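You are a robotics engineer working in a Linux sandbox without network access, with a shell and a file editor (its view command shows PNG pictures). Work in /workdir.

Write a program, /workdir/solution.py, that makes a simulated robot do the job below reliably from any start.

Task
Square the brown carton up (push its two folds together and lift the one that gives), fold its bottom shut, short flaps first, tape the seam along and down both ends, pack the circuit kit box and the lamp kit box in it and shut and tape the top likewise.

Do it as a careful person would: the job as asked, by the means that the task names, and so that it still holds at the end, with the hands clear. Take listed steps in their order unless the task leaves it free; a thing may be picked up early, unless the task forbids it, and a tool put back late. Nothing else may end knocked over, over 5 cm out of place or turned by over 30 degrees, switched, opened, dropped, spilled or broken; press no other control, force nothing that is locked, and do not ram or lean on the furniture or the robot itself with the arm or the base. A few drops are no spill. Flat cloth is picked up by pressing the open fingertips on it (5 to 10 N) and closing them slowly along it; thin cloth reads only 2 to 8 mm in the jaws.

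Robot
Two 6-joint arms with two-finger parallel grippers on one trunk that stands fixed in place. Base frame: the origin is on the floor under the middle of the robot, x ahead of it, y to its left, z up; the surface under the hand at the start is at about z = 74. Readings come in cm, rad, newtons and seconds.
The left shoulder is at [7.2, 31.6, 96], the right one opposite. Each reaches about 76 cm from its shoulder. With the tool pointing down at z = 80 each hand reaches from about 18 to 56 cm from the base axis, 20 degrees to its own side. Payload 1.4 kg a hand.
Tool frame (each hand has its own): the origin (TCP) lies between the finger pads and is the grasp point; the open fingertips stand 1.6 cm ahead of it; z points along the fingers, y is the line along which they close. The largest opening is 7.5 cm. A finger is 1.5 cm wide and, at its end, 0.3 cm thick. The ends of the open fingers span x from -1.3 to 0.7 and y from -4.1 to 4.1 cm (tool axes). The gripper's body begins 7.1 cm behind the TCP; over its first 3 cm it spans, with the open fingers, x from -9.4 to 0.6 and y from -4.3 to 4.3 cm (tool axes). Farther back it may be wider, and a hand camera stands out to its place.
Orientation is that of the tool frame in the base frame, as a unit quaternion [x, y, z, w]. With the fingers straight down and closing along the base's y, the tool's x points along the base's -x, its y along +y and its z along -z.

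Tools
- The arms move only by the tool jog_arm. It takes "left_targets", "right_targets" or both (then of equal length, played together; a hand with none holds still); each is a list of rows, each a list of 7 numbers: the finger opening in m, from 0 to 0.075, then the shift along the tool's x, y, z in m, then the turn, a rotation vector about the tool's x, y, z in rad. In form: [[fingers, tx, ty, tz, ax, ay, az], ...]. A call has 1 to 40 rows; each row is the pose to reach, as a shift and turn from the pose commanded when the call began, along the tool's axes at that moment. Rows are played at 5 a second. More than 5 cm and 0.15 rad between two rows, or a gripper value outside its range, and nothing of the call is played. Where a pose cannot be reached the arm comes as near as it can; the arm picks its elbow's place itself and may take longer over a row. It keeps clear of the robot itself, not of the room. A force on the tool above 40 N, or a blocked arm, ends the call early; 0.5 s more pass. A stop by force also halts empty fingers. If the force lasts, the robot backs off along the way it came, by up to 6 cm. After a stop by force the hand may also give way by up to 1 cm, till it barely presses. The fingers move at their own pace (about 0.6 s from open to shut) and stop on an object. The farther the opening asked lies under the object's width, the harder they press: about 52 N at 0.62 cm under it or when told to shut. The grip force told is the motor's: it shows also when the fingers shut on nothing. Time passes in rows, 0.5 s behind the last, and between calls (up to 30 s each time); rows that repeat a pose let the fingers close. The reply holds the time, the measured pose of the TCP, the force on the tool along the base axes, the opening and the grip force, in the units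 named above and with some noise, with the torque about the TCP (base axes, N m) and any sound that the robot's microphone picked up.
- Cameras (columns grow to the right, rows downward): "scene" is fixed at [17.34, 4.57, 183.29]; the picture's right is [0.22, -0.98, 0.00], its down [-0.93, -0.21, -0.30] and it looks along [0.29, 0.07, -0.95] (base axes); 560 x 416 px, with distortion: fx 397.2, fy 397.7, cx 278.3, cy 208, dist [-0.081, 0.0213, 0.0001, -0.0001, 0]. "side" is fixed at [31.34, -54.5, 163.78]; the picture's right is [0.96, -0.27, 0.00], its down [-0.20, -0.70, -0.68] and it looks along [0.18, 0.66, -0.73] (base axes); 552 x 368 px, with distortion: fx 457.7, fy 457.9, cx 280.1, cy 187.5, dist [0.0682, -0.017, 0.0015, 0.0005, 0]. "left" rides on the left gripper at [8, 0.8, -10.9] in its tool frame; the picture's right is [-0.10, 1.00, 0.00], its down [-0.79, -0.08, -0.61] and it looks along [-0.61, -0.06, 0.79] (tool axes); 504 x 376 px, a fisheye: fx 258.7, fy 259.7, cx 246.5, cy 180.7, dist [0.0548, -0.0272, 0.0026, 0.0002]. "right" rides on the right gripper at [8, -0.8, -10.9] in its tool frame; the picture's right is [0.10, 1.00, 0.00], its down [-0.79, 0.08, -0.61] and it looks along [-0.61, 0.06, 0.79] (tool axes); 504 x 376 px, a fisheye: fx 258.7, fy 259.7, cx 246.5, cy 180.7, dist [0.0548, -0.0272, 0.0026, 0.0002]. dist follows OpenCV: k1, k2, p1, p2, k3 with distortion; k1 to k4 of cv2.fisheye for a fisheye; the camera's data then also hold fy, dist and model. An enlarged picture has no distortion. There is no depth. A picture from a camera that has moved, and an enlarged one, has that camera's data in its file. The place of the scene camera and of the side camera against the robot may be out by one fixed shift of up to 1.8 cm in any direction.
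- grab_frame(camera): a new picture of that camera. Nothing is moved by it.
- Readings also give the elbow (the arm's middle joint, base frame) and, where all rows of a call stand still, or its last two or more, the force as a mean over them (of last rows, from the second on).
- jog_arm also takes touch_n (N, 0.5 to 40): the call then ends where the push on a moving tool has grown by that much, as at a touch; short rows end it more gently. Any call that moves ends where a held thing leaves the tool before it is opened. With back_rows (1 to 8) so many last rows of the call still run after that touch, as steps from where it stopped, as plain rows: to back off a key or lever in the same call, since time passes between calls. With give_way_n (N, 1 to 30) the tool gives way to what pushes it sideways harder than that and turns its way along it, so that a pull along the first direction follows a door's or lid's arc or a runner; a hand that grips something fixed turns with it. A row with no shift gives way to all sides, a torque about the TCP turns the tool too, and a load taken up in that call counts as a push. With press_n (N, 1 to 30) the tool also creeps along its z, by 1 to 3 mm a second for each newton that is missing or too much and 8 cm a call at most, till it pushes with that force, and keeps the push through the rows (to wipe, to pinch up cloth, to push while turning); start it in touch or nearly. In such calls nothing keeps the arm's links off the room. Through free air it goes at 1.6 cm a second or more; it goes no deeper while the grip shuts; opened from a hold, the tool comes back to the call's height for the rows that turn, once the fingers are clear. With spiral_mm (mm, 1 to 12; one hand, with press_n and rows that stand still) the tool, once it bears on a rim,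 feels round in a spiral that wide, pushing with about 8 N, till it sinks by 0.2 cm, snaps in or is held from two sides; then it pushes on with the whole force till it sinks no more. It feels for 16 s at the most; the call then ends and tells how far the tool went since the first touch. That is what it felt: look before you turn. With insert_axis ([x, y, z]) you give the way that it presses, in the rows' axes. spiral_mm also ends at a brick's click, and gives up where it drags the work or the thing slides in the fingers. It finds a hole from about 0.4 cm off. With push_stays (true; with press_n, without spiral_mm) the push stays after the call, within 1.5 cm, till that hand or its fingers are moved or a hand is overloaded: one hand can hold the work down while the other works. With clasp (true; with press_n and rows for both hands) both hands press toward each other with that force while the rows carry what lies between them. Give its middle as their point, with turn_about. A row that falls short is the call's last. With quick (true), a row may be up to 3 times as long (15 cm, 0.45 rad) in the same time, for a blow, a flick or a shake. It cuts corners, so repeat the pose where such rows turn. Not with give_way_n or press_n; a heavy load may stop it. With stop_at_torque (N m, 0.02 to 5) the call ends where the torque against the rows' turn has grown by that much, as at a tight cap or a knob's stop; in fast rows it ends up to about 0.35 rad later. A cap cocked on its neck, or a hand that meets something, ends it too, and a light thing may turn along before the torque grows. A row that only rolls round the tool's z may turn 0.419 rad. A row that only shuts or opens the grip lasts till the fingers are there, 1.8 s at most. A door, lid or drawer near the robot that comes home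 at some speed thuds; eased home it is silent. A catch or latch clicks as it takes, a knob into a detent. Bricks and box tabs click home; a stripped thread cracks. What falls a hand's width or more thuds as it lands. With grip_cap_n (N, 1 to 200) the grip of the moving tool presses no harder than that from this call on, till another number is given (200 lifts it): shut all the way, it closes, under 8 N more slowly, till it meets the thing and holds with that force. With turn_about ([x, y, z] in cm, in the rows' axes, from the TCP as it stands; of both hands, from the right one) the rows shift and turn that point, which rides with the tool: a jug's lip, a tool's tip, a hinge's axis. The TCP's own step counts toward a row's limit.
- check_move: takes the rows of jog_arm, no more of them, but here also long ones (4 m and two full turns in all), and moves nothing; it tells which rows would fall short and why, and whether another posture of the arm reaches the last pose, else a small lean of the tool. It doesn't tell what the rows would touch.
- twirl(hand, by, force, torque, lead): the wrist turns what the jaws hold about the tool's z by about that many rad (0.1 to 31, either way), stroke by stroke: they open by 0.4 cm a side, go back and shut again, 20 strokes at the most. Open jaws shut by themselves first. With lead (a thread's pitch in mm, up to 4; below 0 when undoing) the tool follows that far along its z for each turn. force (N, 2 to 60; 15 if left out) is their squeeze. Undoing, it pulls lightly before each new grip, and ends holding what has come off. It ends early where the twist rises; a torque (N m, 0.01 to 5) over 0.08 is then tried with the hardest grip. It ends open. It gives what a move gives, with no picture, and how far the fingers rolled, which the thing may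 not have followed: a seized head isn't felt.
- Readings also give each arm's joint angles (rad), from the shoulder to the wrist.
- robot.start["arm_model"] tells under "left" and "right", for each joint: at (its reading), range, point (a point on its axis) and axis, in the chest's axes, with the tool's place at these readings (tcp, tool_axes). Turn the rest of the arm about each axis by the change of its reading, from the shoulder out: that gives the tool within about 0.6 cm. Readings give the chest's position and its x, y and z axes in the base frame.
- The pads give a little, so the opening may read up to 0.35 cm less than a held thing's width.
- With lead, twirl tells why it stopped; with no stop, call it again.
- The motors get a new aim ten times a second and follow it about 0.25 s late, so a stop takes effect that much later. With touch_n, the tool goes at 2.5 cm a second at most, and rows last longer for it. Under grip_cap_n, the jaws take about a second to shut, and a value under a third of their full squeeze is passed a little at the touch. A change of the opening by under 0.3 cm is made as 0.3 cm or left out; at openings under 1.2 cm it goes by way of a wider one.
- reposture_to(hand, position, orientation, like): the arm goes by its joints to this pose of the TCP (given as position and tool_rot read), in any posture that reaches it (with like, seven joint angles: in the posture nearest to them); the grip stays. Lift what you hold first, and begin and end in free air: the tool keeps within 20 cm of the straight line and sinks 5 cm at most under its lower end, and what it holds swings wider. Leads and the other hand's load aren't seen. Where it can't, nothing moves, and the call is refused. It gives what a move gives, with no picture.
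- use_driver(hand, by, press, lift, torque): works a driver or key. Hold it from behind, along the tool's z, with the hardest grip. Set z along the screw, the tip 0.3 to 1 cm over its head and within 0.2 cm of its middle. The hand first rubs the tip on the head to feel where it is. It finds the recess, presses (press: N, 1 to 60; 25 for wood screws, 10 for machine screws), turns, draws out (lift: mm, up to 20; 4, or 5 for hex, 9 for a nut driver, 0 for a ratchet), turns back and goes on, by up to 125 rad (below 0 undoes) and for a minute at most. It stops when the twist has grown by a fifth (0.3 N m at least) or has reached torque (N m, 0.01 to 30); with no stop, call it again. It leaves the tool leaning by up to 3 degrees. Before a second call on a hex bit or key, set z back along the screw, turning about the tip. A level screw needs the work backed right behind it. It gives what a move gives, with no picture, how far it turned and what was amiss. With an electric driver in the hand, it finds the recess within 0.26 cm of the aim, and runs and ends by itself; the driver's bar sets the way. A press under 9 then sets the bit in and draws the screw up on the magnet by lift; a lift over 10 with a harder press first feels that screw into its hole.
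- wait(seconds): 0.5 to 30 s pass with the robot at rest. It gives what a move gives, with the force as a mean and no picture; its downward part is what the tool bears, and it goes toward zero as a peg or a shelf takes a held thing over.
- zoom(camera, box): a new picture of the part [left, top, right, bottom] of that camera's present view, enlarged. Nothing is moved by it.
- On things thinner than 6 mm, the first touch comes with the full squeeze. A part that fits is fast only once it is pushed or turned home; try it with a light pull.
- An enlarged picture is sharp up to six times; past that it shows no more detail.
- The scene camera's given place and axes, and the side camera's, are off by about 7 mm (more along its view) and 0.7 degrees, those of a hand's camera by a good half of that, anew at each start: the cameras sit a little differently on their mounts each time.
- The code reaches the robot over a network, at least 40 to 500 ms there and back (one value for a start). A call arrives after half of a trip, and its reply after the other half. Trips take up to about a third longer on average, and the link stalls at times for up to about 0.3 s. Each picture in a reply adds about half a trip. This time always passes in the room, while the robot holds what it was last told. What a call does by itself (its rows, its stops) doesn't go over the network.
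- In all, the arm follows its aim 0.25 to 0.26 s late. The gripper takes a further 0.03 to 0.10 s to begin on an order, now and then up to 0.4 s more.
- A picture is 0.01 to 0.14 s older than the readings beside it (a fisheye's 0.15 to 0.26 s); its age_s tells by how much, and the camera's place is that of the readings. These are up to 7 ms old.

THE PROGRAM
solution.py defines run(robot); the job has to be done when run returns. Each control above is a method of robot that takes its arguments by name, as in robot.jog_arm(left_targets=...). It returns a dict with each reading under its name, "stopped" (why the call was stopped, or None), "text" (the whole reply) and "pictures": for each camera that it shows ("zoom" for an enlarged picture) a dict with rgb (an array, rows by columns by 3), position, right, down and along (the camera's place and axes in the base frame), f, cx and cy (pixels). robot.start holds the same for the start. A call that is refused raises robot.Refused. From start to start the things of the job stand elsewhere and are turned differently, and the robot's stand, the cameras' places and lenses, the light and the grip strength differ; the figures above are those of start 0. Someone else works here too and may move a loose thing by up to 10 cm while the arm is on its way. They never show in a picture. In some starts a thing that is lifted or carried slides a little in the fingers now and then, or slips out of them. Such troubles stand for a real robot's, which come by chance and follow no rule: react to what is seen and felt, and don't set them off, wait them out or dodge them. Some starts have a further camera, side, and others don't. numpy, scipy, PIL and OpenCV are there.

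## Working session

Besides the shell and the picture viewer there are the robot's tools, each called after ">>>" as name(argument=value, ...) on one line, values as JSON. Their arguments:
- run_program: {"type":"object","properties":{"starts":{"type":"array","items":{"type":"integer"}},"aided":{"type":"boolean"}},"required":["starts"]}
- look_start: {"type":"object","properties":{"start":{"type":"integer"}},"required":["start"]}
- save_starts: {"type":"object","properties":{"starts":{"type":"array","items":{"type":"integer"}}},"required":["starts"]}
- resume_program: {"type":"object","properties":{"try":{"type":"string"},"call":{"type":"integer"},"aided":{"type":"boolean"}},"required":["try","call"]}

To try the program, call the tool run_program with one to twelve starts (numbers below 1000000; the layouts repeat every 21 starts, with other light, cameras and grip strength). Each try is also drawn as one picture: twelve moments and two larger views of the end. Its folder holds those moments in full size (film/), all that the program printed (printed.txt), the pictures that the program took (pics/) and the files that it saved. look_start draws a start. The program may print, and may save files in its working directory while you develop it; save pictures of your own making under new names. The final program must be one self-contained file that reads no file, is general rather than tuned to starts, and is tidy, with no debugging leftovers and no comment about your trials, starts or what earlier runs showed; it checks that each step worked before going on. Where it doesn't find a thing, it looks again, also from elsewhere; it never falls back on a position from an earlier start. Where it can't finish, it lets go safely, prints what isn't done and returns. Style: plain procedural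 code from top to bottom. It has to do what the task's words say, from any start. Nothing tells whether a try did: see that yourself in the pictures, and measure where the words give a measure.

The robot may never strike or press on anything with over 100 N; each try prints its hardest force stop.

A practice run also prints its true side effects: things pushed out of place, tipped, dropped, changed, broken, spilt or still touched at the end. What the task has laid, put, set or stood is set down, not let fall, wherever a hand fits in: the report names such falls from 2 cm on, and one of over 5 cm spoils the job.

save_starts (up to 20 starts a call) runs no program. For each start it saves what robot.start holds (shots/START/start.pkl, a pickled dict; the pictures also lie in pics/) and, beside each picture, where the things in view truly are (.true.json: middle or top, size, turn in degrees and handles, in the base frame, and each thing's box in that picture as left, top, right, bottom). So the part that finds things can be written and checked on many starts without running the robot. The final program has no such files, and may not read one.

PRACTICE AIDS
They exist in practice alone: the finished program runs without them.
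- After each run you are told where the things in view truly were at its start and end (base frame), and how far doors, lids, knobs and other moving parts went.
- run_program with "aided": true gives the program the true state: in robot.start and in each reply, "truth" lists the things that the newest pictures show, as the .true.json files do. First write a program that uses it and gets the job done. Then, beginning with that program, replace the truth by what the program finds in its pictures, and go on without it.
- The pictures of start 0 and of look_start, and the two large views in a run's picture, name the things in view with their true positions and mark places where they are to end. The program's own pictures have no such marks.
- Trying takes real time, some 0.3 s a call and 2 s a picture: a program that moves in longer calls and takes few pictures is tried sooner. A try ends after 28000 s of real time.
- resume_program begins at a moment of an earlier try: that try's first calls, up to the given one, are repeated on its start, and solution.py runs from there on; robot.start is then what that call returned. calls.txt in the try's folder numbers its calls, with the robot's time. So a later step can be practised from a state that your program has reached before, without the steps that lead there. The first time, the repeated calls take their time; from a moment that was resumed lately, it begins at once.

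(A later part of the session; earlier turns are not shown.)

```bash
cd /workdir && ls && cat src/ORDER && wc -l src/* && cat mk.sh && cat e37.py
```

```text
ba1.py
ba2.py
ba3.py
ba4.py
ba5.py
dry.py
e26.py
e27.py
e28.py
e29.py
e30.py
e31.py
e32.py
e33.py
e34.py
e35.py
e36.py
e37.py
last.sh
lay.py
mk.sh
mont.py
old
pics
rect.py
runs
s1.py
sheet.py
shots
solution.py
src
start0
top.py
v
kin.py motion.py dev.py steps.py
    1 src/ORDER
  105 src/dev.py
  193 src/kin.py
  143 src/motion.py
   80 src/steps.py
  522 total
#!/bin/bash
python3 - "$@" <<'P'
import sys,pickle,base64,os
a=sys.argv[1:]; res=None
if len(a)>1:
    with open(a[1]+'/states.pkl','rb') as f:
        while True:
            try: st=pickle.load(f)
            except EOFError: break
            if st['n']==int(a[2]): res=base64.b64encode(pickle.dumps(st)).decode()
    assert res
src=''.join(open('src/'+f).read() for f in open('src/ORDER').read().split())+open(a[0]).read()
src+=f'\nRESUME={res!r}\n_run=run\ndef run(robot):\n    try: _run(robot)\n    finally: record()\n'
compile(src,'solution.py','exec'); open('solution.py','w').write(src)
P
st=${2##*start}; [ -z "$NODRY" ] && timeout 300 python3 dry.py ${st:-${ST:-2}} 2>&1 | tail -${DN:-25}
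def run(robot):
    begin(robot); g=S['truth']['red tape gun']; G=frame(g['centre'],rot("z",g['yaw']))@frame([14.15,-5.2,0]); S['mem']['gun']=G
    W=work(91.9,189)
    move(left=across(W,.4,4.8,16),hold=1)
    take_gun(G); show('held'); parts()
    tape(W); parts()
    return_gun(G); print(S['truth']['red tape gun'])
    W=work(91.9,189); snap('scene',W[:3,3],18)
```

```bash
cd /workdir && cat src/kin.py src/motion.py
```

```text
import re

import cv2
import numpy as np
from scipy.spatial.transform import Rotation

# All lengths are in cm. Poses are 4 x 4 matrices in the base frame.
HANDS = ("left", "right")
UP = np.array([0.0, 0.0, 1.0])
TABLE = 74.0
BASE = {"left": np.array([6.0, 30.0, 96.0]), "right": np.array([6.0, -30.0, 96.0])}
WRIST = np.array([-4.4, 0.0, -16.63])
TOOL0 = np.array([[0.0, 0, 1], [0, 1, 0], [-1, 0, 0]])
LOW = np.array([-2.57, -1.53, 0.33, -1.53, -1.53, -2.05])
HIGH = np.array([2.57, 2.05, 3.045, 1.53, 1.53, 2.05])
STIFF = np.array([250.0, 350.0, 350.0, 17.0, 15.0, 15.0])
FLEX = np.radians([0.0, 0.04, 0.035, 0.3, 0.2, 2.5])


# ---------------------------------------------------------------- geometry

def unit(v):
    return np.asarray(v, float) / np.linalg.norm(v)


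def cross(a, b):
    return np.array([a[1] * b[2] - a[2] * b[1], a[2] * b[0] - a[0] * b[2], a[0] * b[1] - a[1] * b[0]])


def spin(axis, rad):
    c, s = np.cos(rad), np.sin(rad)
    return np.array([[[1, 0, 0], [0, c, -s], [0, s, c]], [[c, 0, s], [0, 1, 0], [-s, 0, c]], [[c, -s, 0], [s, c, 0], [0, 0, 1]]]["xyz".index(axis)])


def rot(axis, deg):
    return spin(axis, np.radians(deg))


def frame(p, R=np.eye(3)):
    T = np.eye(4)
    T[:3, :3], T[:3, 3] = R, p
    return T


def twist(v):
    """The pose of a shift and a rotation vector."""
    return frame(v[:3], cv2.Rodrigues(np.array(v[3:6], float))[0])


def turn_of(R):
    return Rotation.from_matrix(R[:3, :3]).as_rotvec()


def at(T, p):
    return np.asarray(p, float) @ T[:3, :3].T + T[:3, 3]


def inv(T):
    return frame(-T[:3, 3] @ T[:3, :3], T[:3, :3].T)


def blend(A, B, s):
    R = A[:3, :3] @ cv2.Rodrigues(s * turn_of(inv(A) @ B))[0]
    return frame(A[:3, 3] + s * (B[:3, 3] - A[:3, 3]), R)


def apart(A, B):
    cosine = (np.trace(A[:3, :3].T @ B[:3, :3]) - 1) / 2
    return np.linalg.norm(A[:3, 3] - B[:3, 3]), np.arccos(np.clip(cosine, -1, 1))


def tool(heading, down, roll=0.0):
    """Fingers along a compass heading and pitched down; at roll 0 the jaws are level and the camera is underneath."""
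    return rot("z", heading) @ rot("y", down) @ rot("x", roll) @ TOOL0


def tip(point, R, spot=(-0.3, 0.0, 1.6)):
    """The tool pose that puts a spot of the tool (the fingertips if none is named) at a point."""
    return frame(np.asarray(point, float) - R @ spot, R)


# ---------------------------------------------------------------- arm model

def chain(hand, q):
    """Points on the six joint axes, the axes and the tool pose, for joint angles q."""
    R1 = spin("z", q[0])
    R2 = R1 @ spin("y", q[1])
    R3 = R2 @ spin("y", q[2] - np.pi / 2)
    R4 = R3 @ spin("y", q[3])
    R5 = R4 @ spin("z", q[4])
    R = R5 @ spin("x", q[5]) @ TOOL0
    shoulder = BASE[hand] + 2 * R1[:, 0]
    elbow = shoulder + 26.4 * R2[:, 2]
    cuff = elbow + R3 @ [24.5, 0, 6]
    wrist = cuff + 7.4 * R4[:, 0]
    points = np.array([BASE[hand], shoulder, elbow, cuff, wrist, wrist])
    axes = np.array([UP, R1[:, 1], R1[:, 1], R1[:, 1], R4[:, 2], R5[:, 0]])
    return points, axes, frame(wrist - R @ WRIST, R)


def joints(hand, T):
    """Joint angles for a tool pose, and the reach to spare."""
    w = at(T, WRIST) - BASE[hand]
    a1 = np.arctan2(w[1], w[0])
    M = spin("z", -a1) @ T[:3, :3] @ TOOL0.T
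    a5 = np.arcsin(np.clip(M[1, 0], -1, 1))
    pitch = np.arctan2(-M[2, 0], M[0, 0])
    a6 = np.arctan2(-M[1, 2], M[1, 1])
    r = np.hypot(w[0], w[1]) - 2.0 - 7.4 * np.cos(pitch)
    h = w[2] + 7.4 * np.sin(pitch)
    d = np.hypot(r, h)
    upper, fore = 26.4, np.hypot(24.5, 6.0)
    bend = np.arccos(np.clip((d * d - upper * upper - fore * fore) / (2 * upper * fore), -1, 1))
    a2 = np.arctan2(r, h) - np.arctan2(fore * np.sin(bend), upper + fore * np.cos(bend))
    a3 = bend + np.arctan2(6.0, 24.5)
    a4 = (pitch - (a2 + a3 - np.pi / 2) + np.pi) % (2 * np.pi) - np.pi
    return np.array([a1, a2, a3, a4, a5, a6]), upper + fore - d


def torques(points, axes, force, point):
    """Joint torques (N m) of a force (N) at a point."""
    return np.einsum("ij,ij->i", axes, np.cross(point - points, force)) / 100


def droop(hand, q):
    """How far the arm's own weight bends each joint behind its reading."""
    P, A, T = chain(hand, q)
    masses = [((P[1] + P[2]) / 2, 1.2), ((P[2] + P[3]) / 2, 1.0), ((P[3] + P[4]) / 2, 0.45), (P[4] + 3 * A[5], 0.4), (at(T, [-4, 0, -9]), 0.7)]
    return FLEX * sum(torques(P, A, -9.8 * kg * UP, p) * (np.arange(6) <= link + 1) for link, (p, kg) in enumerate(masses))


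ARM = {hand: {"zero": np.zeros(6), "stand": np.eye(4), "mount": np.eye(4), "load": (0.0, np.zeros(3))} for hand in HANDS}


def true_pose(hand, q):
    """Where the tool is when the joints read q."""
    return ARM[hand]["stand"] @ chain(hand, q + ARM[hand]["zero"] + droop(hand, q))[2]


def reading_for(hand, T):
    """What the joints read when the tool is at T, and the reach to spare."""
    q, spare = joints(hand, inv(ARM[hand]["stand"]) @ T)
    q = q - ARM[hand]["zero"]
    return q - droop(hand, q), spare


def margin(hand, T):
    """Room to the nearest joint limit in degrees; a centimetre of spare reach counts as 5."""
    q, spare = joints(hand, inv(ARM[hand]["stand"]) @ T)
    q = q - ARM[hand]["zero"]
    return min(np.degrees(min((q - LOW).min(), (HIGH - q).min())), 5 * spare)


def swing(hand, A, B, n=8):
    """Poses from A to B with the joints turning evenly."""
    a, b = reading_for(hand, A)[0], reading_for(hand, B)[0]
    return [true_pose(hand, a + s * (b - a)) for s in np.linspace(0, 1, n + 1)[1:-1]] + [B]


def balls(hand, T, gap):
    """The hand, its camera and the forearm as rows of x, y, z and radius."""
    finger = [(-0.3, 1.0, 0.6), (-0.6, -0.5, 0.8), (-0.3, -2.5, 0.9), (-2.2, -2.5, 0.9), (-0.5, -5, 1.1), (-3, -5, 1.1),
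              (-5, -5.5, 1.1), (-8.3, -7.3, 1.1), (-4.4, -7.3, 1.1), (-0.5, -7.3, 1.1)]
    side = 0.8 if hand == "left" else -0.8
    B = [[x, s * (gap / 2 + r - 0.4), z, r] for s in (-1, 1) for x, z, r in finger]
    B += [[x, y, -8.8, 1.5] for x in (-8, -4.4, -0.8) for y in (-2.9, 0, 2.9)]
    B += [[-4.4, 0, z, 3.2] for z in (-12, -16, -19.5)]
    B = np.array(B + [[2, side, -11.3, 0.7], [5, side, -11.3, 0.7], [8.6, side, -11.4, 1.7]])
    B[:, :3] = at(T, B[:, :3])
    P, A, _ = chain(hand, joints(hand, T)[0])
    arm = [[*(P[4] + 6 * A[4]), 3.5], [*P[3], 4.0]] + [[*(P[3] + s * (P[2] - P[3])), 3.8] for s in (0.25, 0.5, 0.75, 1)]
    return np.vstack([B, arm])


def gap_to(B, box, half):
    """Distance from each ball to a box with that pose and those half sizes."""
    q = np.abs(at(inv(box), B[:, :3])) - half
    return np.linalg.norm(np.maximum(q, 0), axis=1) + np.minimum(q.max(1), 0) - B[:, 3]


def hand_gap(left, right, left_gap=0.0, right_gap=0.0):
    A, B = balls("left", left, left_gap), balls("right", right, right_gap)
    return (np.linalg.norm(A[:, None, :3] - B[None, :, :3], axis=2) - A[:, None, 3] - B[None, :, 3]).min()


BEAM = (frame([3, 0, 85]), np.array([13.5, 44, 4.5]))


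def clear(hand, T, gap, boxes=()):
    """Room between an arm and the table, the robot's own beam and the given boxes."""
    B = balls(hand, T, gap)
    return min([(B[:, 2] - B[:, 3] - TABLE).min()] + [gap_to(B, *box).min() for box in [BEAM, *boxes]])


# ---------------------------------------------------------------- moving

STATE = {}
NO_PUSH = (np.zeros(3), np.array([0.0, 0.0, 1.6]))


def note(reply):
    """Keep the readings of a reply."""
    STATE["heard"] = STATE.get("heard", "") + str(reply.get("heard") or "")
    for hand, arm in ARM.items():
        if hand + "_position" in reply:
            arm["read"] = frame(reply[hand + "_position"], Rotation.from_quat(reply[hand + "_tool_rot"]).as_matrix())
            arm["q"] = joints(hand, arm["read"])[0]
            arm["pose"] = true_pose(hand, arm["q"])
            arm["force"] = np.array(reply[hand + "_force"])
            arm["gap"] = reply[hand + "_finger_gap"]
    return reply


def call(name, **arguments):
    return note(getattr(STATE["robot"], name)(**arguments))


def adopt(hand):
    """Take the measured pose as the commanded one."""
    arm = ARM[hand]
    arm.update(sent=arm["read"], aim=arm["pose"], trim=np.zeros(6), lead=np.zeros(6), push=NO_PUSH)


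def resync(hand, T=None):
    """Give the controller an absolute pose, so that what it was told last is known again."""
    arm = ARM[hand]
    T = arm["pose"] if T is None else T
    carried = lead(hand, T, *NO_PUSH)
    sent = chain(hand, np.clip(reading_for(hand, T)[0] + carried, LOW, HIGH))[2]
    call("reposture_to", hand=hand, position=sent[:3, 3].tolist(), orientation=Rotation.from_matrix(sent[:3, :3]).as_quat().tolist())
    arm.update(sent=sent, aim=T, trim=np.zeros(6), lead=carried, push=NO_PUSH)


def lead(hand, T, force, spot):
    """How far each soft joint has to be told beyond its place to bear its load and to exert a force with a spot of the tool."""
    P, A, _ = chain(hand, joints(hand, T)[0])
    weight, centre = ARM[hand]["load"]
    return (torques(P, A, force, at(T, spot)) + torques(P, A, weight * UP, at(T, centre))) / STIFF


def lag(hand):
    """How far each joint is from where the aim needs it, leaving out the direction in which the tool pushes."""
    arm = ARM[hand]
    force, spot = arm["push"]
    along = force / max(np.linalg.norm(force), 1e-9)
    short = along * (along @ (at(arm["pose"], spot) - at(arm["aim"], spot)))
    return reading_for(hand, frame(short) @ arm["aim"])[0] - arm["q"]


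def move(left=None, right=None, step=3.0, turn=0.12, hold=0, fresh=False, learn=(), **options):
    """Move one hand or both through waypoints; tell why the move was stopped, if it was.

    A waypoint is a pose, (pose, opening), (pose, opening, force) or (pose, opening, force, spot of the tool that exerts
    it); an opening of None stays as it is. The hands reach their n-th waypoints together. The hands named in learn add
    their present lag to a trim of their joints, which lasts until a move is fresh.
    """
    ways = {hand: way if isinstance(way, list) else [way] for hand, way in zip(HANDS, (left, right)) if way is not None}
    count = max(map(len, ways.values()))
    knots = {}
    for hand, way in ways.items():
        arm = ARM[hand]
        trim = np.clip(arm["trim"] + lag(hand), -0.2, 0.2) if hand in learn else arm["trim"]
        knots[hand] = [{key: arm[key] for key in ("aim", "grip", "lead", "trim")}]
        for i, point in enumerate(way + way[-1:] * (count - len(way))):
            point = point if isinstance(point, tuple) else (point,)
            pose, grip, force, spot = point + (None, *NO_PUSH)[len(point) - 1:]
            knots[hand].append({"aim": pose, "grip": knots[hand][-1]["grip"] if grip is None else grip, "push": (force, spot),
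                                "lead": lead(hand, pose, force, spot), "trim": trim * (1 - fresh * (i + 1) / count)})
    path = {hand: [] for hand in knots}
    for i in range(count):
        parts = 1
        for a, b in (k[i:i + 2] for k in knots.values()):
            far, angle = apart(a["aim"], b["aim"])
            more = np.abs(a["lead"] + a["trim"] - b["lead"] - b["trim"]) @ [50, 50, 40, 25, 18, 5]
            parts = max(parts, int(np.ceil((far + more / 3) / step)), int(np.ceil((angle + more / 25) / turn)))
        for hand, k in knots.items():
            for s in np.arange(1, parts + 1) / parts:
                row = {key: k[i][key] + s * (k[i + 1][key] - k[i][key]) for key in ("grip", "lead", "trim")}
                row.update(aim=blend(k[i]["aim"], k[i + 1]["aim"], s), push=k[i + 1]["push"])
                row["sent"] = chain(hand, np.clip(reading_for(hand, row["aim"])[0] + row["lead"] + row["trim"], LOW, HIGH))[2]
                path[hand].append(row)
    for rows in path.values():
        rows += rows[-1:] * hold
    return play(path, options)


def play(path, options):
    """Send the rows of a path, in as many calls as it takes."""
    done, total = 0, len(next(iter(path.values())))
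    while done < total:
        targets, first = {}, {hand: {key: ARM[hand][key] for key in rows[0]} for hand, rows in path.items()}
        for hand, rows in path.items():
            steps = [(row["grip"], inv(ARM[hand]["sent"]) @ row["sent"]) for row in rows[done:done + 40]]
            targets[hand + "_targets"] = [[float(np.clip(grip, 0, 7.5)) / 100, *(D[:3, 3] / 100).tolist(), *turn_of(D).tolist()] for grip, D in steps]
        stopped = call("jog_arm", **targets, **options)["stopped"]
        if not stopped:
            done = min(done + 40, total)
            for hand, rows in path.items():
                ARM[hand].update(rows[done - 1])
            continue
        found = re.search(r"row (\d+)", stopped)
        reached = min(done + (int(found.group(1)) if found else 1), total)
        for hand, rows in path.items():
            arm = ARM[hand]
            line = [first[hand]] + rows[done:reached]
            passed = [blend(a["sent"], b["sent"], s) for a, b in zip(line, line[1:]) for s in np.linspace(0, 1, 6)]
            sent = min(passed, key=lambda T: np.dot(apart(T, arm["read"]), [1, 10]))
            if "measured one" in stopped and (len(path) == 1 or hand + " hand" in stopped):
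                sent = arm["read"]
            arm.update(sent=sent, aim=true_pose(hand, joints(hand, sent)[0]), trim=np.zeros(6), lead=np.zeros(6), push=NO_PUSH, grip=rows[reached - 1]["grip"])
        if "held thing left" not in stopped:
            return stopped
        done = reached
    return None


def miss(hand):
    """How far the tool is from its aim."""
    return ARM[hand]["pose"][:3, 3] - ARM[hand]["aim"][:3, 3]


def settle(*hands, rounds=3, within=0.15):
    """Trim the joints until the tools are at their aims."""
    for _ in range(rounds):
        ways = {}
        for hand in hands:
            arm = ARM[hand]
            if np.dot(apart(arm["pose"], true_pose(hand, arm["q"] + lag(hand))), [1, 6]) > within:
                ways[hand] = (arm["aim"], None, *arm["push"])
        if not ways or move(**ways, step=1.0, hold=1, learn=hands):
            break


def shifted(hand, by):
    return frame(by) @ ARM[hand]["aim"]
```

```bash
cd /workdir && cat src/dev.py src/steps.py && cat dry.py && cat s1.py && cat last.sh
```

```text
import time, pickle, builtins
np.set_printoptions(precision=2, suppress=True, linewidth=150)
LOG = open("log.txt", "a")
def print(*a): builtins.print(*a, file=LOG, flush=True)
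S = STATE; CAM = {}
def f1(v, n=1): return ",".join(f"{x:.{n}f}" for x in v)
def cal2():
    for h, off, tilt, sh in (("left", (-1.56,-0.23,-1.01,-4.36,1.24,-2.18), (-.12,.51), (-.1,.41,.15)), ("right", (-1.19,0.43,-0.27,-2.32,0.63,3.18), (.04,-.51), (.1,-.41,-.15))):
        ARM[h]["zero"] = np.radians(off)
        ARM[h]["stand"] = frame([0,0,.2], rot("z", 1.1)) @ frame(BASE[h] + sh, rot("x", tilt[0]) @ rot("y", tilt[1])) @ frame(-BASE[h])
def seen(r):
    if "truth" in r: S.setdefault("truth", {}).update({t["name"]: t for t in r["truth"]}); S["seen"] = {t["name"] for t in r["truth"]}
    S["last"] = r
def begin(robot):
    S.update(robot=robot, n=0, mem={}); cal2(); note(robot.start); seen(robot.start)
    for h in HANDS: adopt(h); ARM[h]["grip"] = 7.5
    if RESUME:
        import base64
        st = pickle.loads(base64.b64decode(RESUME)); CAM.update(st.pop("cams", {}))
        if "cmd" in st:
            for h in HANDS: ARM[h].update(sent=st["cmd"][h], aim=true_pose(h, joints(h, st["cmd"][h])[0]), grip=st["grip"][h])
        else:
            for h in HANDS:
                ARM[h].update(st["arm"][h])
                if "lead" not in st["arm"][h]: ARM[h].update(lead=ARM[h]["trim"], trim=np.zeros(6), load=(0,np.zeros(3)))
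        S.update({k: v for k, v in st.items() if k not in ("cmd", "grip", "arm")})
def record():
    with open("states.pkl", "ab") as f:
        pickle.dump({**{k: v for k, v in S.items() if k not in ("robot", "last")}, "arm": ARM, "cams": {c: {**p, "rgb": np.zeros(p["rgb"].shape[:2] + (0,))} for c, p in CAM.items()}}, f)
_call, _play, _note = call, play, note
def call(name, **kw):
    record(); S["n"] += 1
    r = _call(name, **kw); seen(r)
    for h in HANDS:
        if h + "_ft_torque" in r: ARM[h]["torque"] = np.array(r[h + "_ft_torque"])
    if r.get("heard"): print(f"[{S['n']}] heard", r["heard"])
    if r.get("stopped") and "as was asked" not in r["stopped"]: print(f"[{S['n']}] STOP", r["stopped"][:150])
    return r
def play(path, options):
    for h, rows in path.items():
        m = min(margin(h, r["aim"]) for r in rows); c = min(clear(h, r["aim"], r["grip"]) for r in rows)
        if m < 8 or c < -1.2: print(f"!! [{S['n']}] {h} margin {m:.1f} clear {c:.1f}", np.degrees(reading_for(h, min((r["aim"] for r in rows), key=lambda T: margin(h, T)))[0]).round())
    n = len(next(iter(path.values())))
    g = min(hand_gap(a["sent"], b["sent"], a["grip"], b["grip"]) for a, b in zip(*(path.get(h, [ARM[h]] * n) for h in HANDS)))
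    if g < 3.8: print(f"!! [{S['n']}] hands {g:.1f}")
    return _play(path, options)
def show(tag="", hands=HANDS):
    out = f"[{S['n']}] {tag} "
    for h in hands:
        h = {"l": "left", "r": "right"}.get(h, h); a = ARM[h]
        out += f"{h[0].upper()} {f1(a['pose'][:3,3])} e{f1(miss(h))}/{np.degrees(apart(a['pose'],a['aim'])[1]):.0f} F{f1(a['force'],0)} g{a['gap']:.1f} "
    print(out)
def parts():
    T = S.get("truth", {})
    g = lambda n: f"{T['brown carton ' + n]['now']:.0f}" if 'brown carton ' + n in S.get("seen", T) else "-"
    c = T.get("brown carton")
    print("    ", f"c {f1(cframe()[0])} y{c['yaw']:.0f} t{c['tilt']}" if c else "", "wall", g("right wall"), g("left wall"),
          *(e + "(lrfb) " + " ".join(g(f"{s} {e} flap") for s in ("left", "right", "front", "back")) for e in ("bottom", "top")))
def proj(p, P):
    d = np.asarray(P, float) - p["position"]
    return np.array([p["cx"] + p["f"] * (d @ p["right"]) / (d @ p["along"]), p["cy"] + p["f"] * (d @ p["down"]) / (d @ p["along"])])
def snap(cam, P=None, rad=22):
    if P is None: return call("grab_frame", camera=cam)["pictures"][cam]
    if cam not in CAM or cam in HANDS: CAM[cam] = S["robot"].start["pictures"][cam] if cam in S["robot"].start.get("pictures",{}) and cam not in HANDS else snap(cam)
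    p = CAM[cam]; c = proj(p, P); w = p["f"] * rad / np.linalg.norm(np.asarray(P) - p["position"])
    H, W = p["rgb"].shape[:2]
    box = [int(max(0, c[0] - w)), int(max(0, c[1] - w * .75)), int(min(W, c[0] + w)), int(min(H, c[1] + w * .75))]
    return call("zoom", camera=cam, box=box)["pictures"]["zoom"]
def aimed(z, x):
    z = unit(z); x = unit(np.asarray(x, float) - np.dot(x, z) * z); return np.column_stack([x, np.cross(z, x), z])
def cam_pose(hand, eye, target, roll=0.0):
    s = 1 if hand == "left" else -1
    C = frame([8, 0.8 * s, -10.9], aimed([-0.61, -0.06 * s, 0.79], [-0.1 * s, 1, 0]))
    z = unit(np.asarray(target, float) - eye)
    return frame(eye, aimed(z, np.cross(UP, z)) @ rot("z", roll)) @ inv(C)
def thing(n):
    t=S['truth'][n]; return frame(t['centre'],rot("z",t['yaw'])),np.array(t['size'])/2
def cframe():
    a,b=S['truth']['brown carton'],S['truth']['brown carton back wall']
    return (np.array(a['centre'])+b['centre'])/2,a['yaw']
def work(z,yaw0):
    c,y=cframe(); y+=180*round((yaw0-y)/180)
    return frame([c[0],c[1],z],rot("z",y))
def ang(n): return S['truth']['brown carton '+n]['now']
def report(tag,h,Ts,gap=0,obst=()):
    print(tag,h[0],'margin',round(min(margin(h,T) for T in Ts)),'clear',round(min(clear(h,T,gap,obst) for T in Ts),1))
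def trims(h):
    a=ARM[h]; P,A,T=chain(h,a['q']); tau=np.array([x@(a['torque']+np.cross(T[:3,3]-p,a['force'])/100) for p,x in zip(P,A)])
    print('      dq',f1(np.degrees(a['q']-joints(h,a['sent'])[0])),'trim',f1(np.degrees(a['trim'])),'tau',f1(tau,2))
def gun_true(W):
    g=S['truth']['red tape gun']; c,h=(at(inv(W),p) for p in (g['centre'],g['handles'][0]))
    d=h-c; l=np.degrees(np.arctan2(d[0],d[2]))-9.8; G=gun_at(np.eye(4),0,0,l)
    r=c-at(G,[-14.15,5.2,0]); r[1]=c[1]-d[1]*14.15/9.3
    m=inv(W)@ARM['right']['pose']@inv(GRASP)
    return f'roller true {f1(r)} l{l:.0f} read {f1(m[:3,3])} l{np.degrees(np.arctan2(-m[0,0],-m[2,0])):.0f}'
def gtrue(W):
    g=S['truth']['red tape gun']; c,h=(at(inv(W),p) for p in (g['centre'],g['handles'][0]))
    d=h-c; l=np.degrees(np.arctan2(d[0],d[2]))-9.8; G=gun_at(np.eye(4),0,0,l)
    r=c-at(G,[-14.15,5.2,0]); r[1]=c[1]-d[1]*14.15/9.3; G[:3,3]=r
    return G

def glook(tag,top,cam=None,s=-11,rad=10):
    W=work(top,189)
    if cam: snap(cam,at(W,[s,0,-2]),rad)
    r=ARM['right']; print(f"[{S['n']}] {tag} {gun_true(W)} F{f1(r['force'],0)} c{f1(cframe()[0])} y{cframe()[1]:.0f}")


# ---------------------------------------------------------------- taping

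GRASP = frame([-19.0, 3.6, 0], tool(0, 72))
ROLLER = inv(GRASP)[:3, 3]
GUN_LOAD = (4.4, at(inv(GRASP), [-11.5, 4.5, 0]))


def gun_at(W, s, h, lean, side=0.0):
    """The gun with its roller at a place by the seam and its handle leaning toward the robot."""
    return W @ frame([s, side, h], rot("y", lean) @ [[0, -1, 0], [0, 0, 1], [-1, 0, 0]])


def rolling(W, s, h, lean, along=0.0, up=0.0):
    return gun_at(W, s, h, lean) @ GRASP, None, W[:3, :3] @ [along, 0, up], ROLLER


def across(W, h, opening, press=0.0):
    return W @ tip([3.5, 0, h], tool(165, 35), (0.6, 0, 1.6)), opening, -press * UP


def take_gun(G):
    P = G @ GRASP
    move(right=[(frame(12 * UP) @ P, 5), frame(4 * UP) @ P], fresh=True)
    move(right=P, step=1, hold=2)
    settle("right")
    move(right=(P, 0), hold=4)
    ARM["right"]["load"] = GUN_LOAD
    move(right=frame(10 * UP) @ P, step=1.5, hold=1, fresh=True)


def return_gun(G):
    P = G @ GRASP
    move(right=swing("right", ARM["right"]["aim"], frame(14 * UP) @ P) + [frame(2.5 * UP) @ P], hold=1, fresh=True)
    settle("right", rounds=2)
    move(right=frame(-0.2 * UP) @ P, step=0.5, hold=1)
    ARM["right"]["load"] = (0.0, np.zeros(3))
    move(right=frame(-0.2 * UP) @ P, hold=1)
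    move(right=(frame(-0.2 * UP) @ P, 5), hold=4)
    move(right=[frame(3 * UP) @ P, frame(14 * UP) @ P], step=2, fresh=True)


def tape(W):
    top=W[2,3]
    V = W @ frame([-0.8, 0.8, 1.0])
    R = W[:3, :3]
    lean = next((l for l in range(12, 26) if margin("right", gun_at(V, -13.6, -3.6, l) @ GRASP) > 5), 26)
    deep = min(3.8, 56 / lean); print(lean,deep)
    move(right=swing("right", ARM["right"]["aim"], gun_at(V, -13, 3, 36, 7) @ GRASP) + [rolling(V, -14, 0.5, 27), rolling(V, -14, -deep, lean + 4)], hold=1)
    move(right=rolling(V, -13.3, -deep, lean), step=0.5, hold=1, learn=HANDS)
    settle("right", rounds=2, within=0.3); glook('ready',top)
    move(right=rolling(V, -12.3, -deep, lean, 3), step=0.4, hold=2); glook('wall',top)
    move(right=rolling(V, -12.3, -deep / 2, lean + 2, 3), step=0.4, hold=1, learn=HANDS); glook('wall',top)
    move(right=rolling(V, -12.3, 0, lean + 8, 3), step=0.4, hold=1, learn=HANDS); glook('up',top)
    move(right=rolling(V, -11.4, 1.6, 26), step=0.4, hold=1, learn=HANDS); glook('over',top)
    move(right=rolling(V, -8, 1.5, 28), step=0.4, hold=1, learn=HANDS); glook('over',top)
    move(right=rolling(V, -7.5, 1.2, 28, 0, -6), step=0.4, hold=1, learn=HANDS); glook('press',top)
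    move(left=[shifted("left", R @ [3, -2, 2.5]), shifted("left", R @ [6, -14, 6])], fresh=True)
    move(left=swing("left", ARM["left"]["aim"], tip(at(W, [2, -20, 10]), tool(-60, 45)), 3))
    V = W @ frame([-0.3, 0.8, 0.7])
    for s, lean in ((-2, 36), (3, 42), (7, 45)):
        move(right=rolling(V, s, 1.2, lean, 0, -6), step=0.6, hold=1, learn=HANDS); glook('top',top)
    T = tip(at(W, [-4, 0, 0]), tool(-50, 55))
    move(left=[(frame(5 * UP) @ T, 3), frame(1.0 * UP) @ T])
    settle("left", rounds=2)
    move(left=(T, 3, -12 * UP), step=0.6, hold=1); settle("left", rounds=1); glook('held',top); parts(); trims('left')
    move(right=rolling(V, 10.5, 1.2, 48, 0, -4), step=0.5, hold=1, learn=HANDS); glook('edge',top)
    move(right=rolling(V, 13.2, 1.0, 50), step=0.4, hold=1, learn=HANDS); settle("right", rounds=2, within=0.5); glook('corner',top)
    move(right=rolling(V, 13.0, -0.6, 53), step=0.4, hold=1); glook('corner',top)
    move(right=rolling(V, 12.2, -1, 53, -5), step=0.4, hold=1, learn=HANDS); glook('wall',top)
    for h in (-3.5, -6.5):
        move(right=rolling(V, 12.2, h, 53, -5), step=0.4, hold=1, learn=HANDS); glook('down',top)
    STATE["heard"] = ""
    for lean in (46, 40, 34):
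        move(right=rolling(V, 12.3, -6.5, lean, -7), step=0.4, turn=0.04, hold=1, learn=HANDS); glook('tilt',top)
        if "snap" in STATE["heard"]:
            break
    move(right=[rolling(V, 14, -5, 42), rolling(V, 13.5, 2, 46), gun_at(V, 9, 5, 46, 4) @ GRASP], step=1, fresh=True)
    move(left=[shifted("left", 4 * UP), shifted("left", R @ [0, -14, 8])], fresh=True)
import runpy,numpy as np,pickle,json,glob,os,sys,builtins
os.makedirs('/tmp/dry',exist_ok=True); os.chdir('/tmp/dry'); open('log.txt','w').close(); open('states.pkl','w').close()
g={}; exec(open('/workdir/solution.py').read(),g)
st=sys.argv[1]
start=pickle.load(open(f'/workdir/shots/{st}/start.pkl','rb'))
start['truth']=[t for f in glob.glob(f'/workdir/shots/{st}/pics/*.true.json') for t in json.load(open(f))['things']]
class Fake:
    class Refused(Exception): pass
    def __getattr__(s,n):
        def f(**k):
            out={}
            for h,a in g['ARM'].items():
                T=a['sent']
                if h+'_targets' in k:
                    rows=np.array([[0]*7]+k[h+'_targets']); Ds=[g['twist'](np.r_[r[1:4]*100,r[4:]]) for r in rows]; T=T@Ds[-1]
                    for A,B in zip(Ds,Ds[1:]):
                        d,an=g['apart'](A,B)
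                        if d>5 or an>.15: builtins.print('!! row too long',g['S']['n'],h,round(d,1),round(an,2))
                out.update({h+'_position':T[:3,3],h+'_tool_rot':g['Rotation'].from_matrix(T[:3,:3]).as_quat(),h+'_finger_gap':a['grip']})
            return {**out,**{k:v for k,v in start.items() if 'joint' in k or 'force' in k},'stopped':None,'text':'','pictures':{**start['pictures'],'zoom':start['pictures']['scene']}}
        return f
r=Fake(); r.start=start
g['print']=lambda *a: builtins.print(*a) if str(a[0]).startswith('!!') or 'margin' in map(str,a) else None
g['run'](r); builtins.print('dry ok, calls to',g['S']['n'])
import os
_src=''.join(open('/workdir/src/'+f).read() for f in open('/workdir/src/ORDER').read().split()); os.chdir('/tmp'); exec(_src)
import builtins; print=builtins.print
def states(d):
    out={}
    with open('/workdir/'+d+'/states.pkl','rb') as f:
        while True:
            try: st=pickle.load(f); out[st['n']]=st
            except EOFError: return out
#!/bin/bash
d=$(ls -d runs/* | tail -1); echo $d; cat $d/log.txt $d/printed.txt 2>/dev/null; tail -1 $d/calls.txt
python3 mont.py v/a.jpg ${1:-3} ${2:-480} $(ls $d/pics/*.png | tail -${3:-6})
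```

```bash
cd /workdir; ls old old/src2; cat old/src2/steps.py
```

```text
old:
e1.py
e10.py
e11.py
e12.py
e13.py
e14.py
e15.py
e16.py
e17.py
e18.py
e19.py
e2.py
e20.py
e21.py
e22.py
e23.py
e24.py
e25.py
e3.py
e4.py
e5.py
e6.py
e7.py
e8.py
e9.py
fkcheck.py
src
src2
t1.py

old/src2:
ORDER
dev.py
kin.py
motion.py
steps.py
SIDE = {"left": -1, "right": 1}
def gun_at(W,s,h,lean,side=0):
    l=np.radians(lean)
    return W@frame([s,side,h],aimed([0,1,0],[-np.sin(l),0,-np.cos(l)]))
def gun_grasp(p,flip=0,along=-19.5): return frame([along,3.6,0],tool(0,p,180*flip))
def on_flap(W,hand,a,r=5.1,s=1.5):
    a=np.radians(a); k=SIDE[hand]
    return tip(at(W,[s,k*(7.6-r*np.sin(a)+.6*np.cos(a)),.2+r*np.cos(a)+.6*np.sin(a)]),tool(60,45) if k>0 else tool(-60,35))
def on_wall(W,hand,out,h=-2.5,s=3):
    return tip(at(W,[s,SIDE[hand]*(7.6+out),h]),tool(58,22,60) if hand=='right' else tool(-75,10,-90))
def across(W,h,g,s=3.5,f=0):
    T=W@tip([s,0,h],tool(165,35),(.6,0,1.6)); return T,g,lead('left',T,[0,0,-f])
Q=gun_grasp(55)
def gun_way(G,push=(0,0,0)):
    T=G@Q; return T,None,lead('right',T,UP*4.4,at(inv(Q),[-11.5,4.5,0]))+lead('right',T,push,at(inv(Q),[0,0,0]))
def take_gun():
    g=S['truth']['red tape gun']; G=frame(g['centre'],rot("z",g['yaw']))@frame([14.15,-5.2,0]); S['mem']['gun']=G
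    P=G@Q
    move(right=[(frame(UP*12)@P,5),frame(UP*4)@P]); move(right=P,step=1,hold=2); settle('right')
    move(right=(P,0,None),hold=4); show('grip','r')
    move(right=gun_way(frame(UP*10)@G),step=1.5,hold=2); show('lifted','r'); trims('right'); print(ARM['right']['torque'])
def trims(h):
    a=ARM[h]; P,A,T=chain(h,a['q']); tau=np.array([x@(a['torque']+np.cross(T[:3,3]-p,a['force'])/100) for p,x in zip(P,A)])
    print('      dq',f1(np.degrees(a['q']-joints(h,a['sent'])[0])),'trim',f1(np.degrees(a['trim'])),'tau',f1(tau,2))
def gun_true(W):
    g=S['truth']['red tape gun']; c,h=(at(inv(W),p) for p in (g['centre'],g['handles'][0]))
    d=h-c; l=np.degrees(np.arctan2(d[0],d[2]))-9.8; G=gun_at(np.eye(4),0,0,l)
    r=c-at(G,[-14.15,5.2,0]); r[1]=c[1]-d[1]*14.15/9.3
    m=inv(W)@ARM['right']['pose']@inv(Q)
    return f'roller true {f1(r)} l{l:.0f} read {f1(m[:3,3])} l{np.degrees(np.arctan2(-m[0,0],-m[2,0])):.0f}'
def push(W,hand,a,r,s=3):
    T=on_flap(W,hand,a,r,s); n=W[:3,:3]@[0,-SIDE[hand]*np.cos(np.radians(a)),-np.sin(np.radians(a))]
    return T,0,lead(hand,T,n*(a>0)*(25+a/6)/r)
def astride(W,a,r=5.3,s=3,f=None,side=0,g=5.9):
    t=np.radians(a); spot=(.6,g/2+.2,1.6)
    T=W@tip([s,7.6-r*np.sin(t)+.3*np.cos(t),.2+r*np.cos(t)+.3*np.sin(t)],rot("x",-18)@tool(180,55),spot)
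    n=np.array([0,-np.cos(t),-np.sin(t)])*(max(0,a-25)/1.5/r if f is None else f)+[0,-side,0]
    return T,g,lead('right',T,W[:3,:3]@n,spot)
def poke(W,a,r=6.0,s=3):
    t=np.radians(a)
    return tip(at(W,[s,-(7.6-r*np.sin(t)+.5*np.cos(t)),.2+r*np.cos(t)+.5*np.sin(t)]),tool(-62,12+max(a,0)*.35))

def gway(V,s,h,l,fs=0,fh=0): return gun_way(gun_at(V,s,h,l),V[:3,:3]@[fs,0,fh])
def glook(tag,top,cam=None,s=-11,rad=10):
    W=work(top,189)
    if cam: snap(cam,at(W,[s,0,-2]),rad)
    r=ARM['right']; print(f"[{S['n']}] {tag} {gun_true(W)} F{f1(r['force'],0)} c{f1(cframe()[0])} y{cframe()[1]:.0f}")
def gtrue(W):
    g=S['truth']['red tape gun']; c,h=(at(inv(W),p) for p in (g['centre'],g['handles'][0]))
    d=h-c; l=np.degrees(np.arctan2(d[0],d[2]))-9.8; G=gun_at(np.eye(4),0,0,l)
    r=c-at(G,[-14.15,5.2,0]); r[1]=c[1]-d[1]*14.15/9.3; G[:3,3]=r
    return G
```

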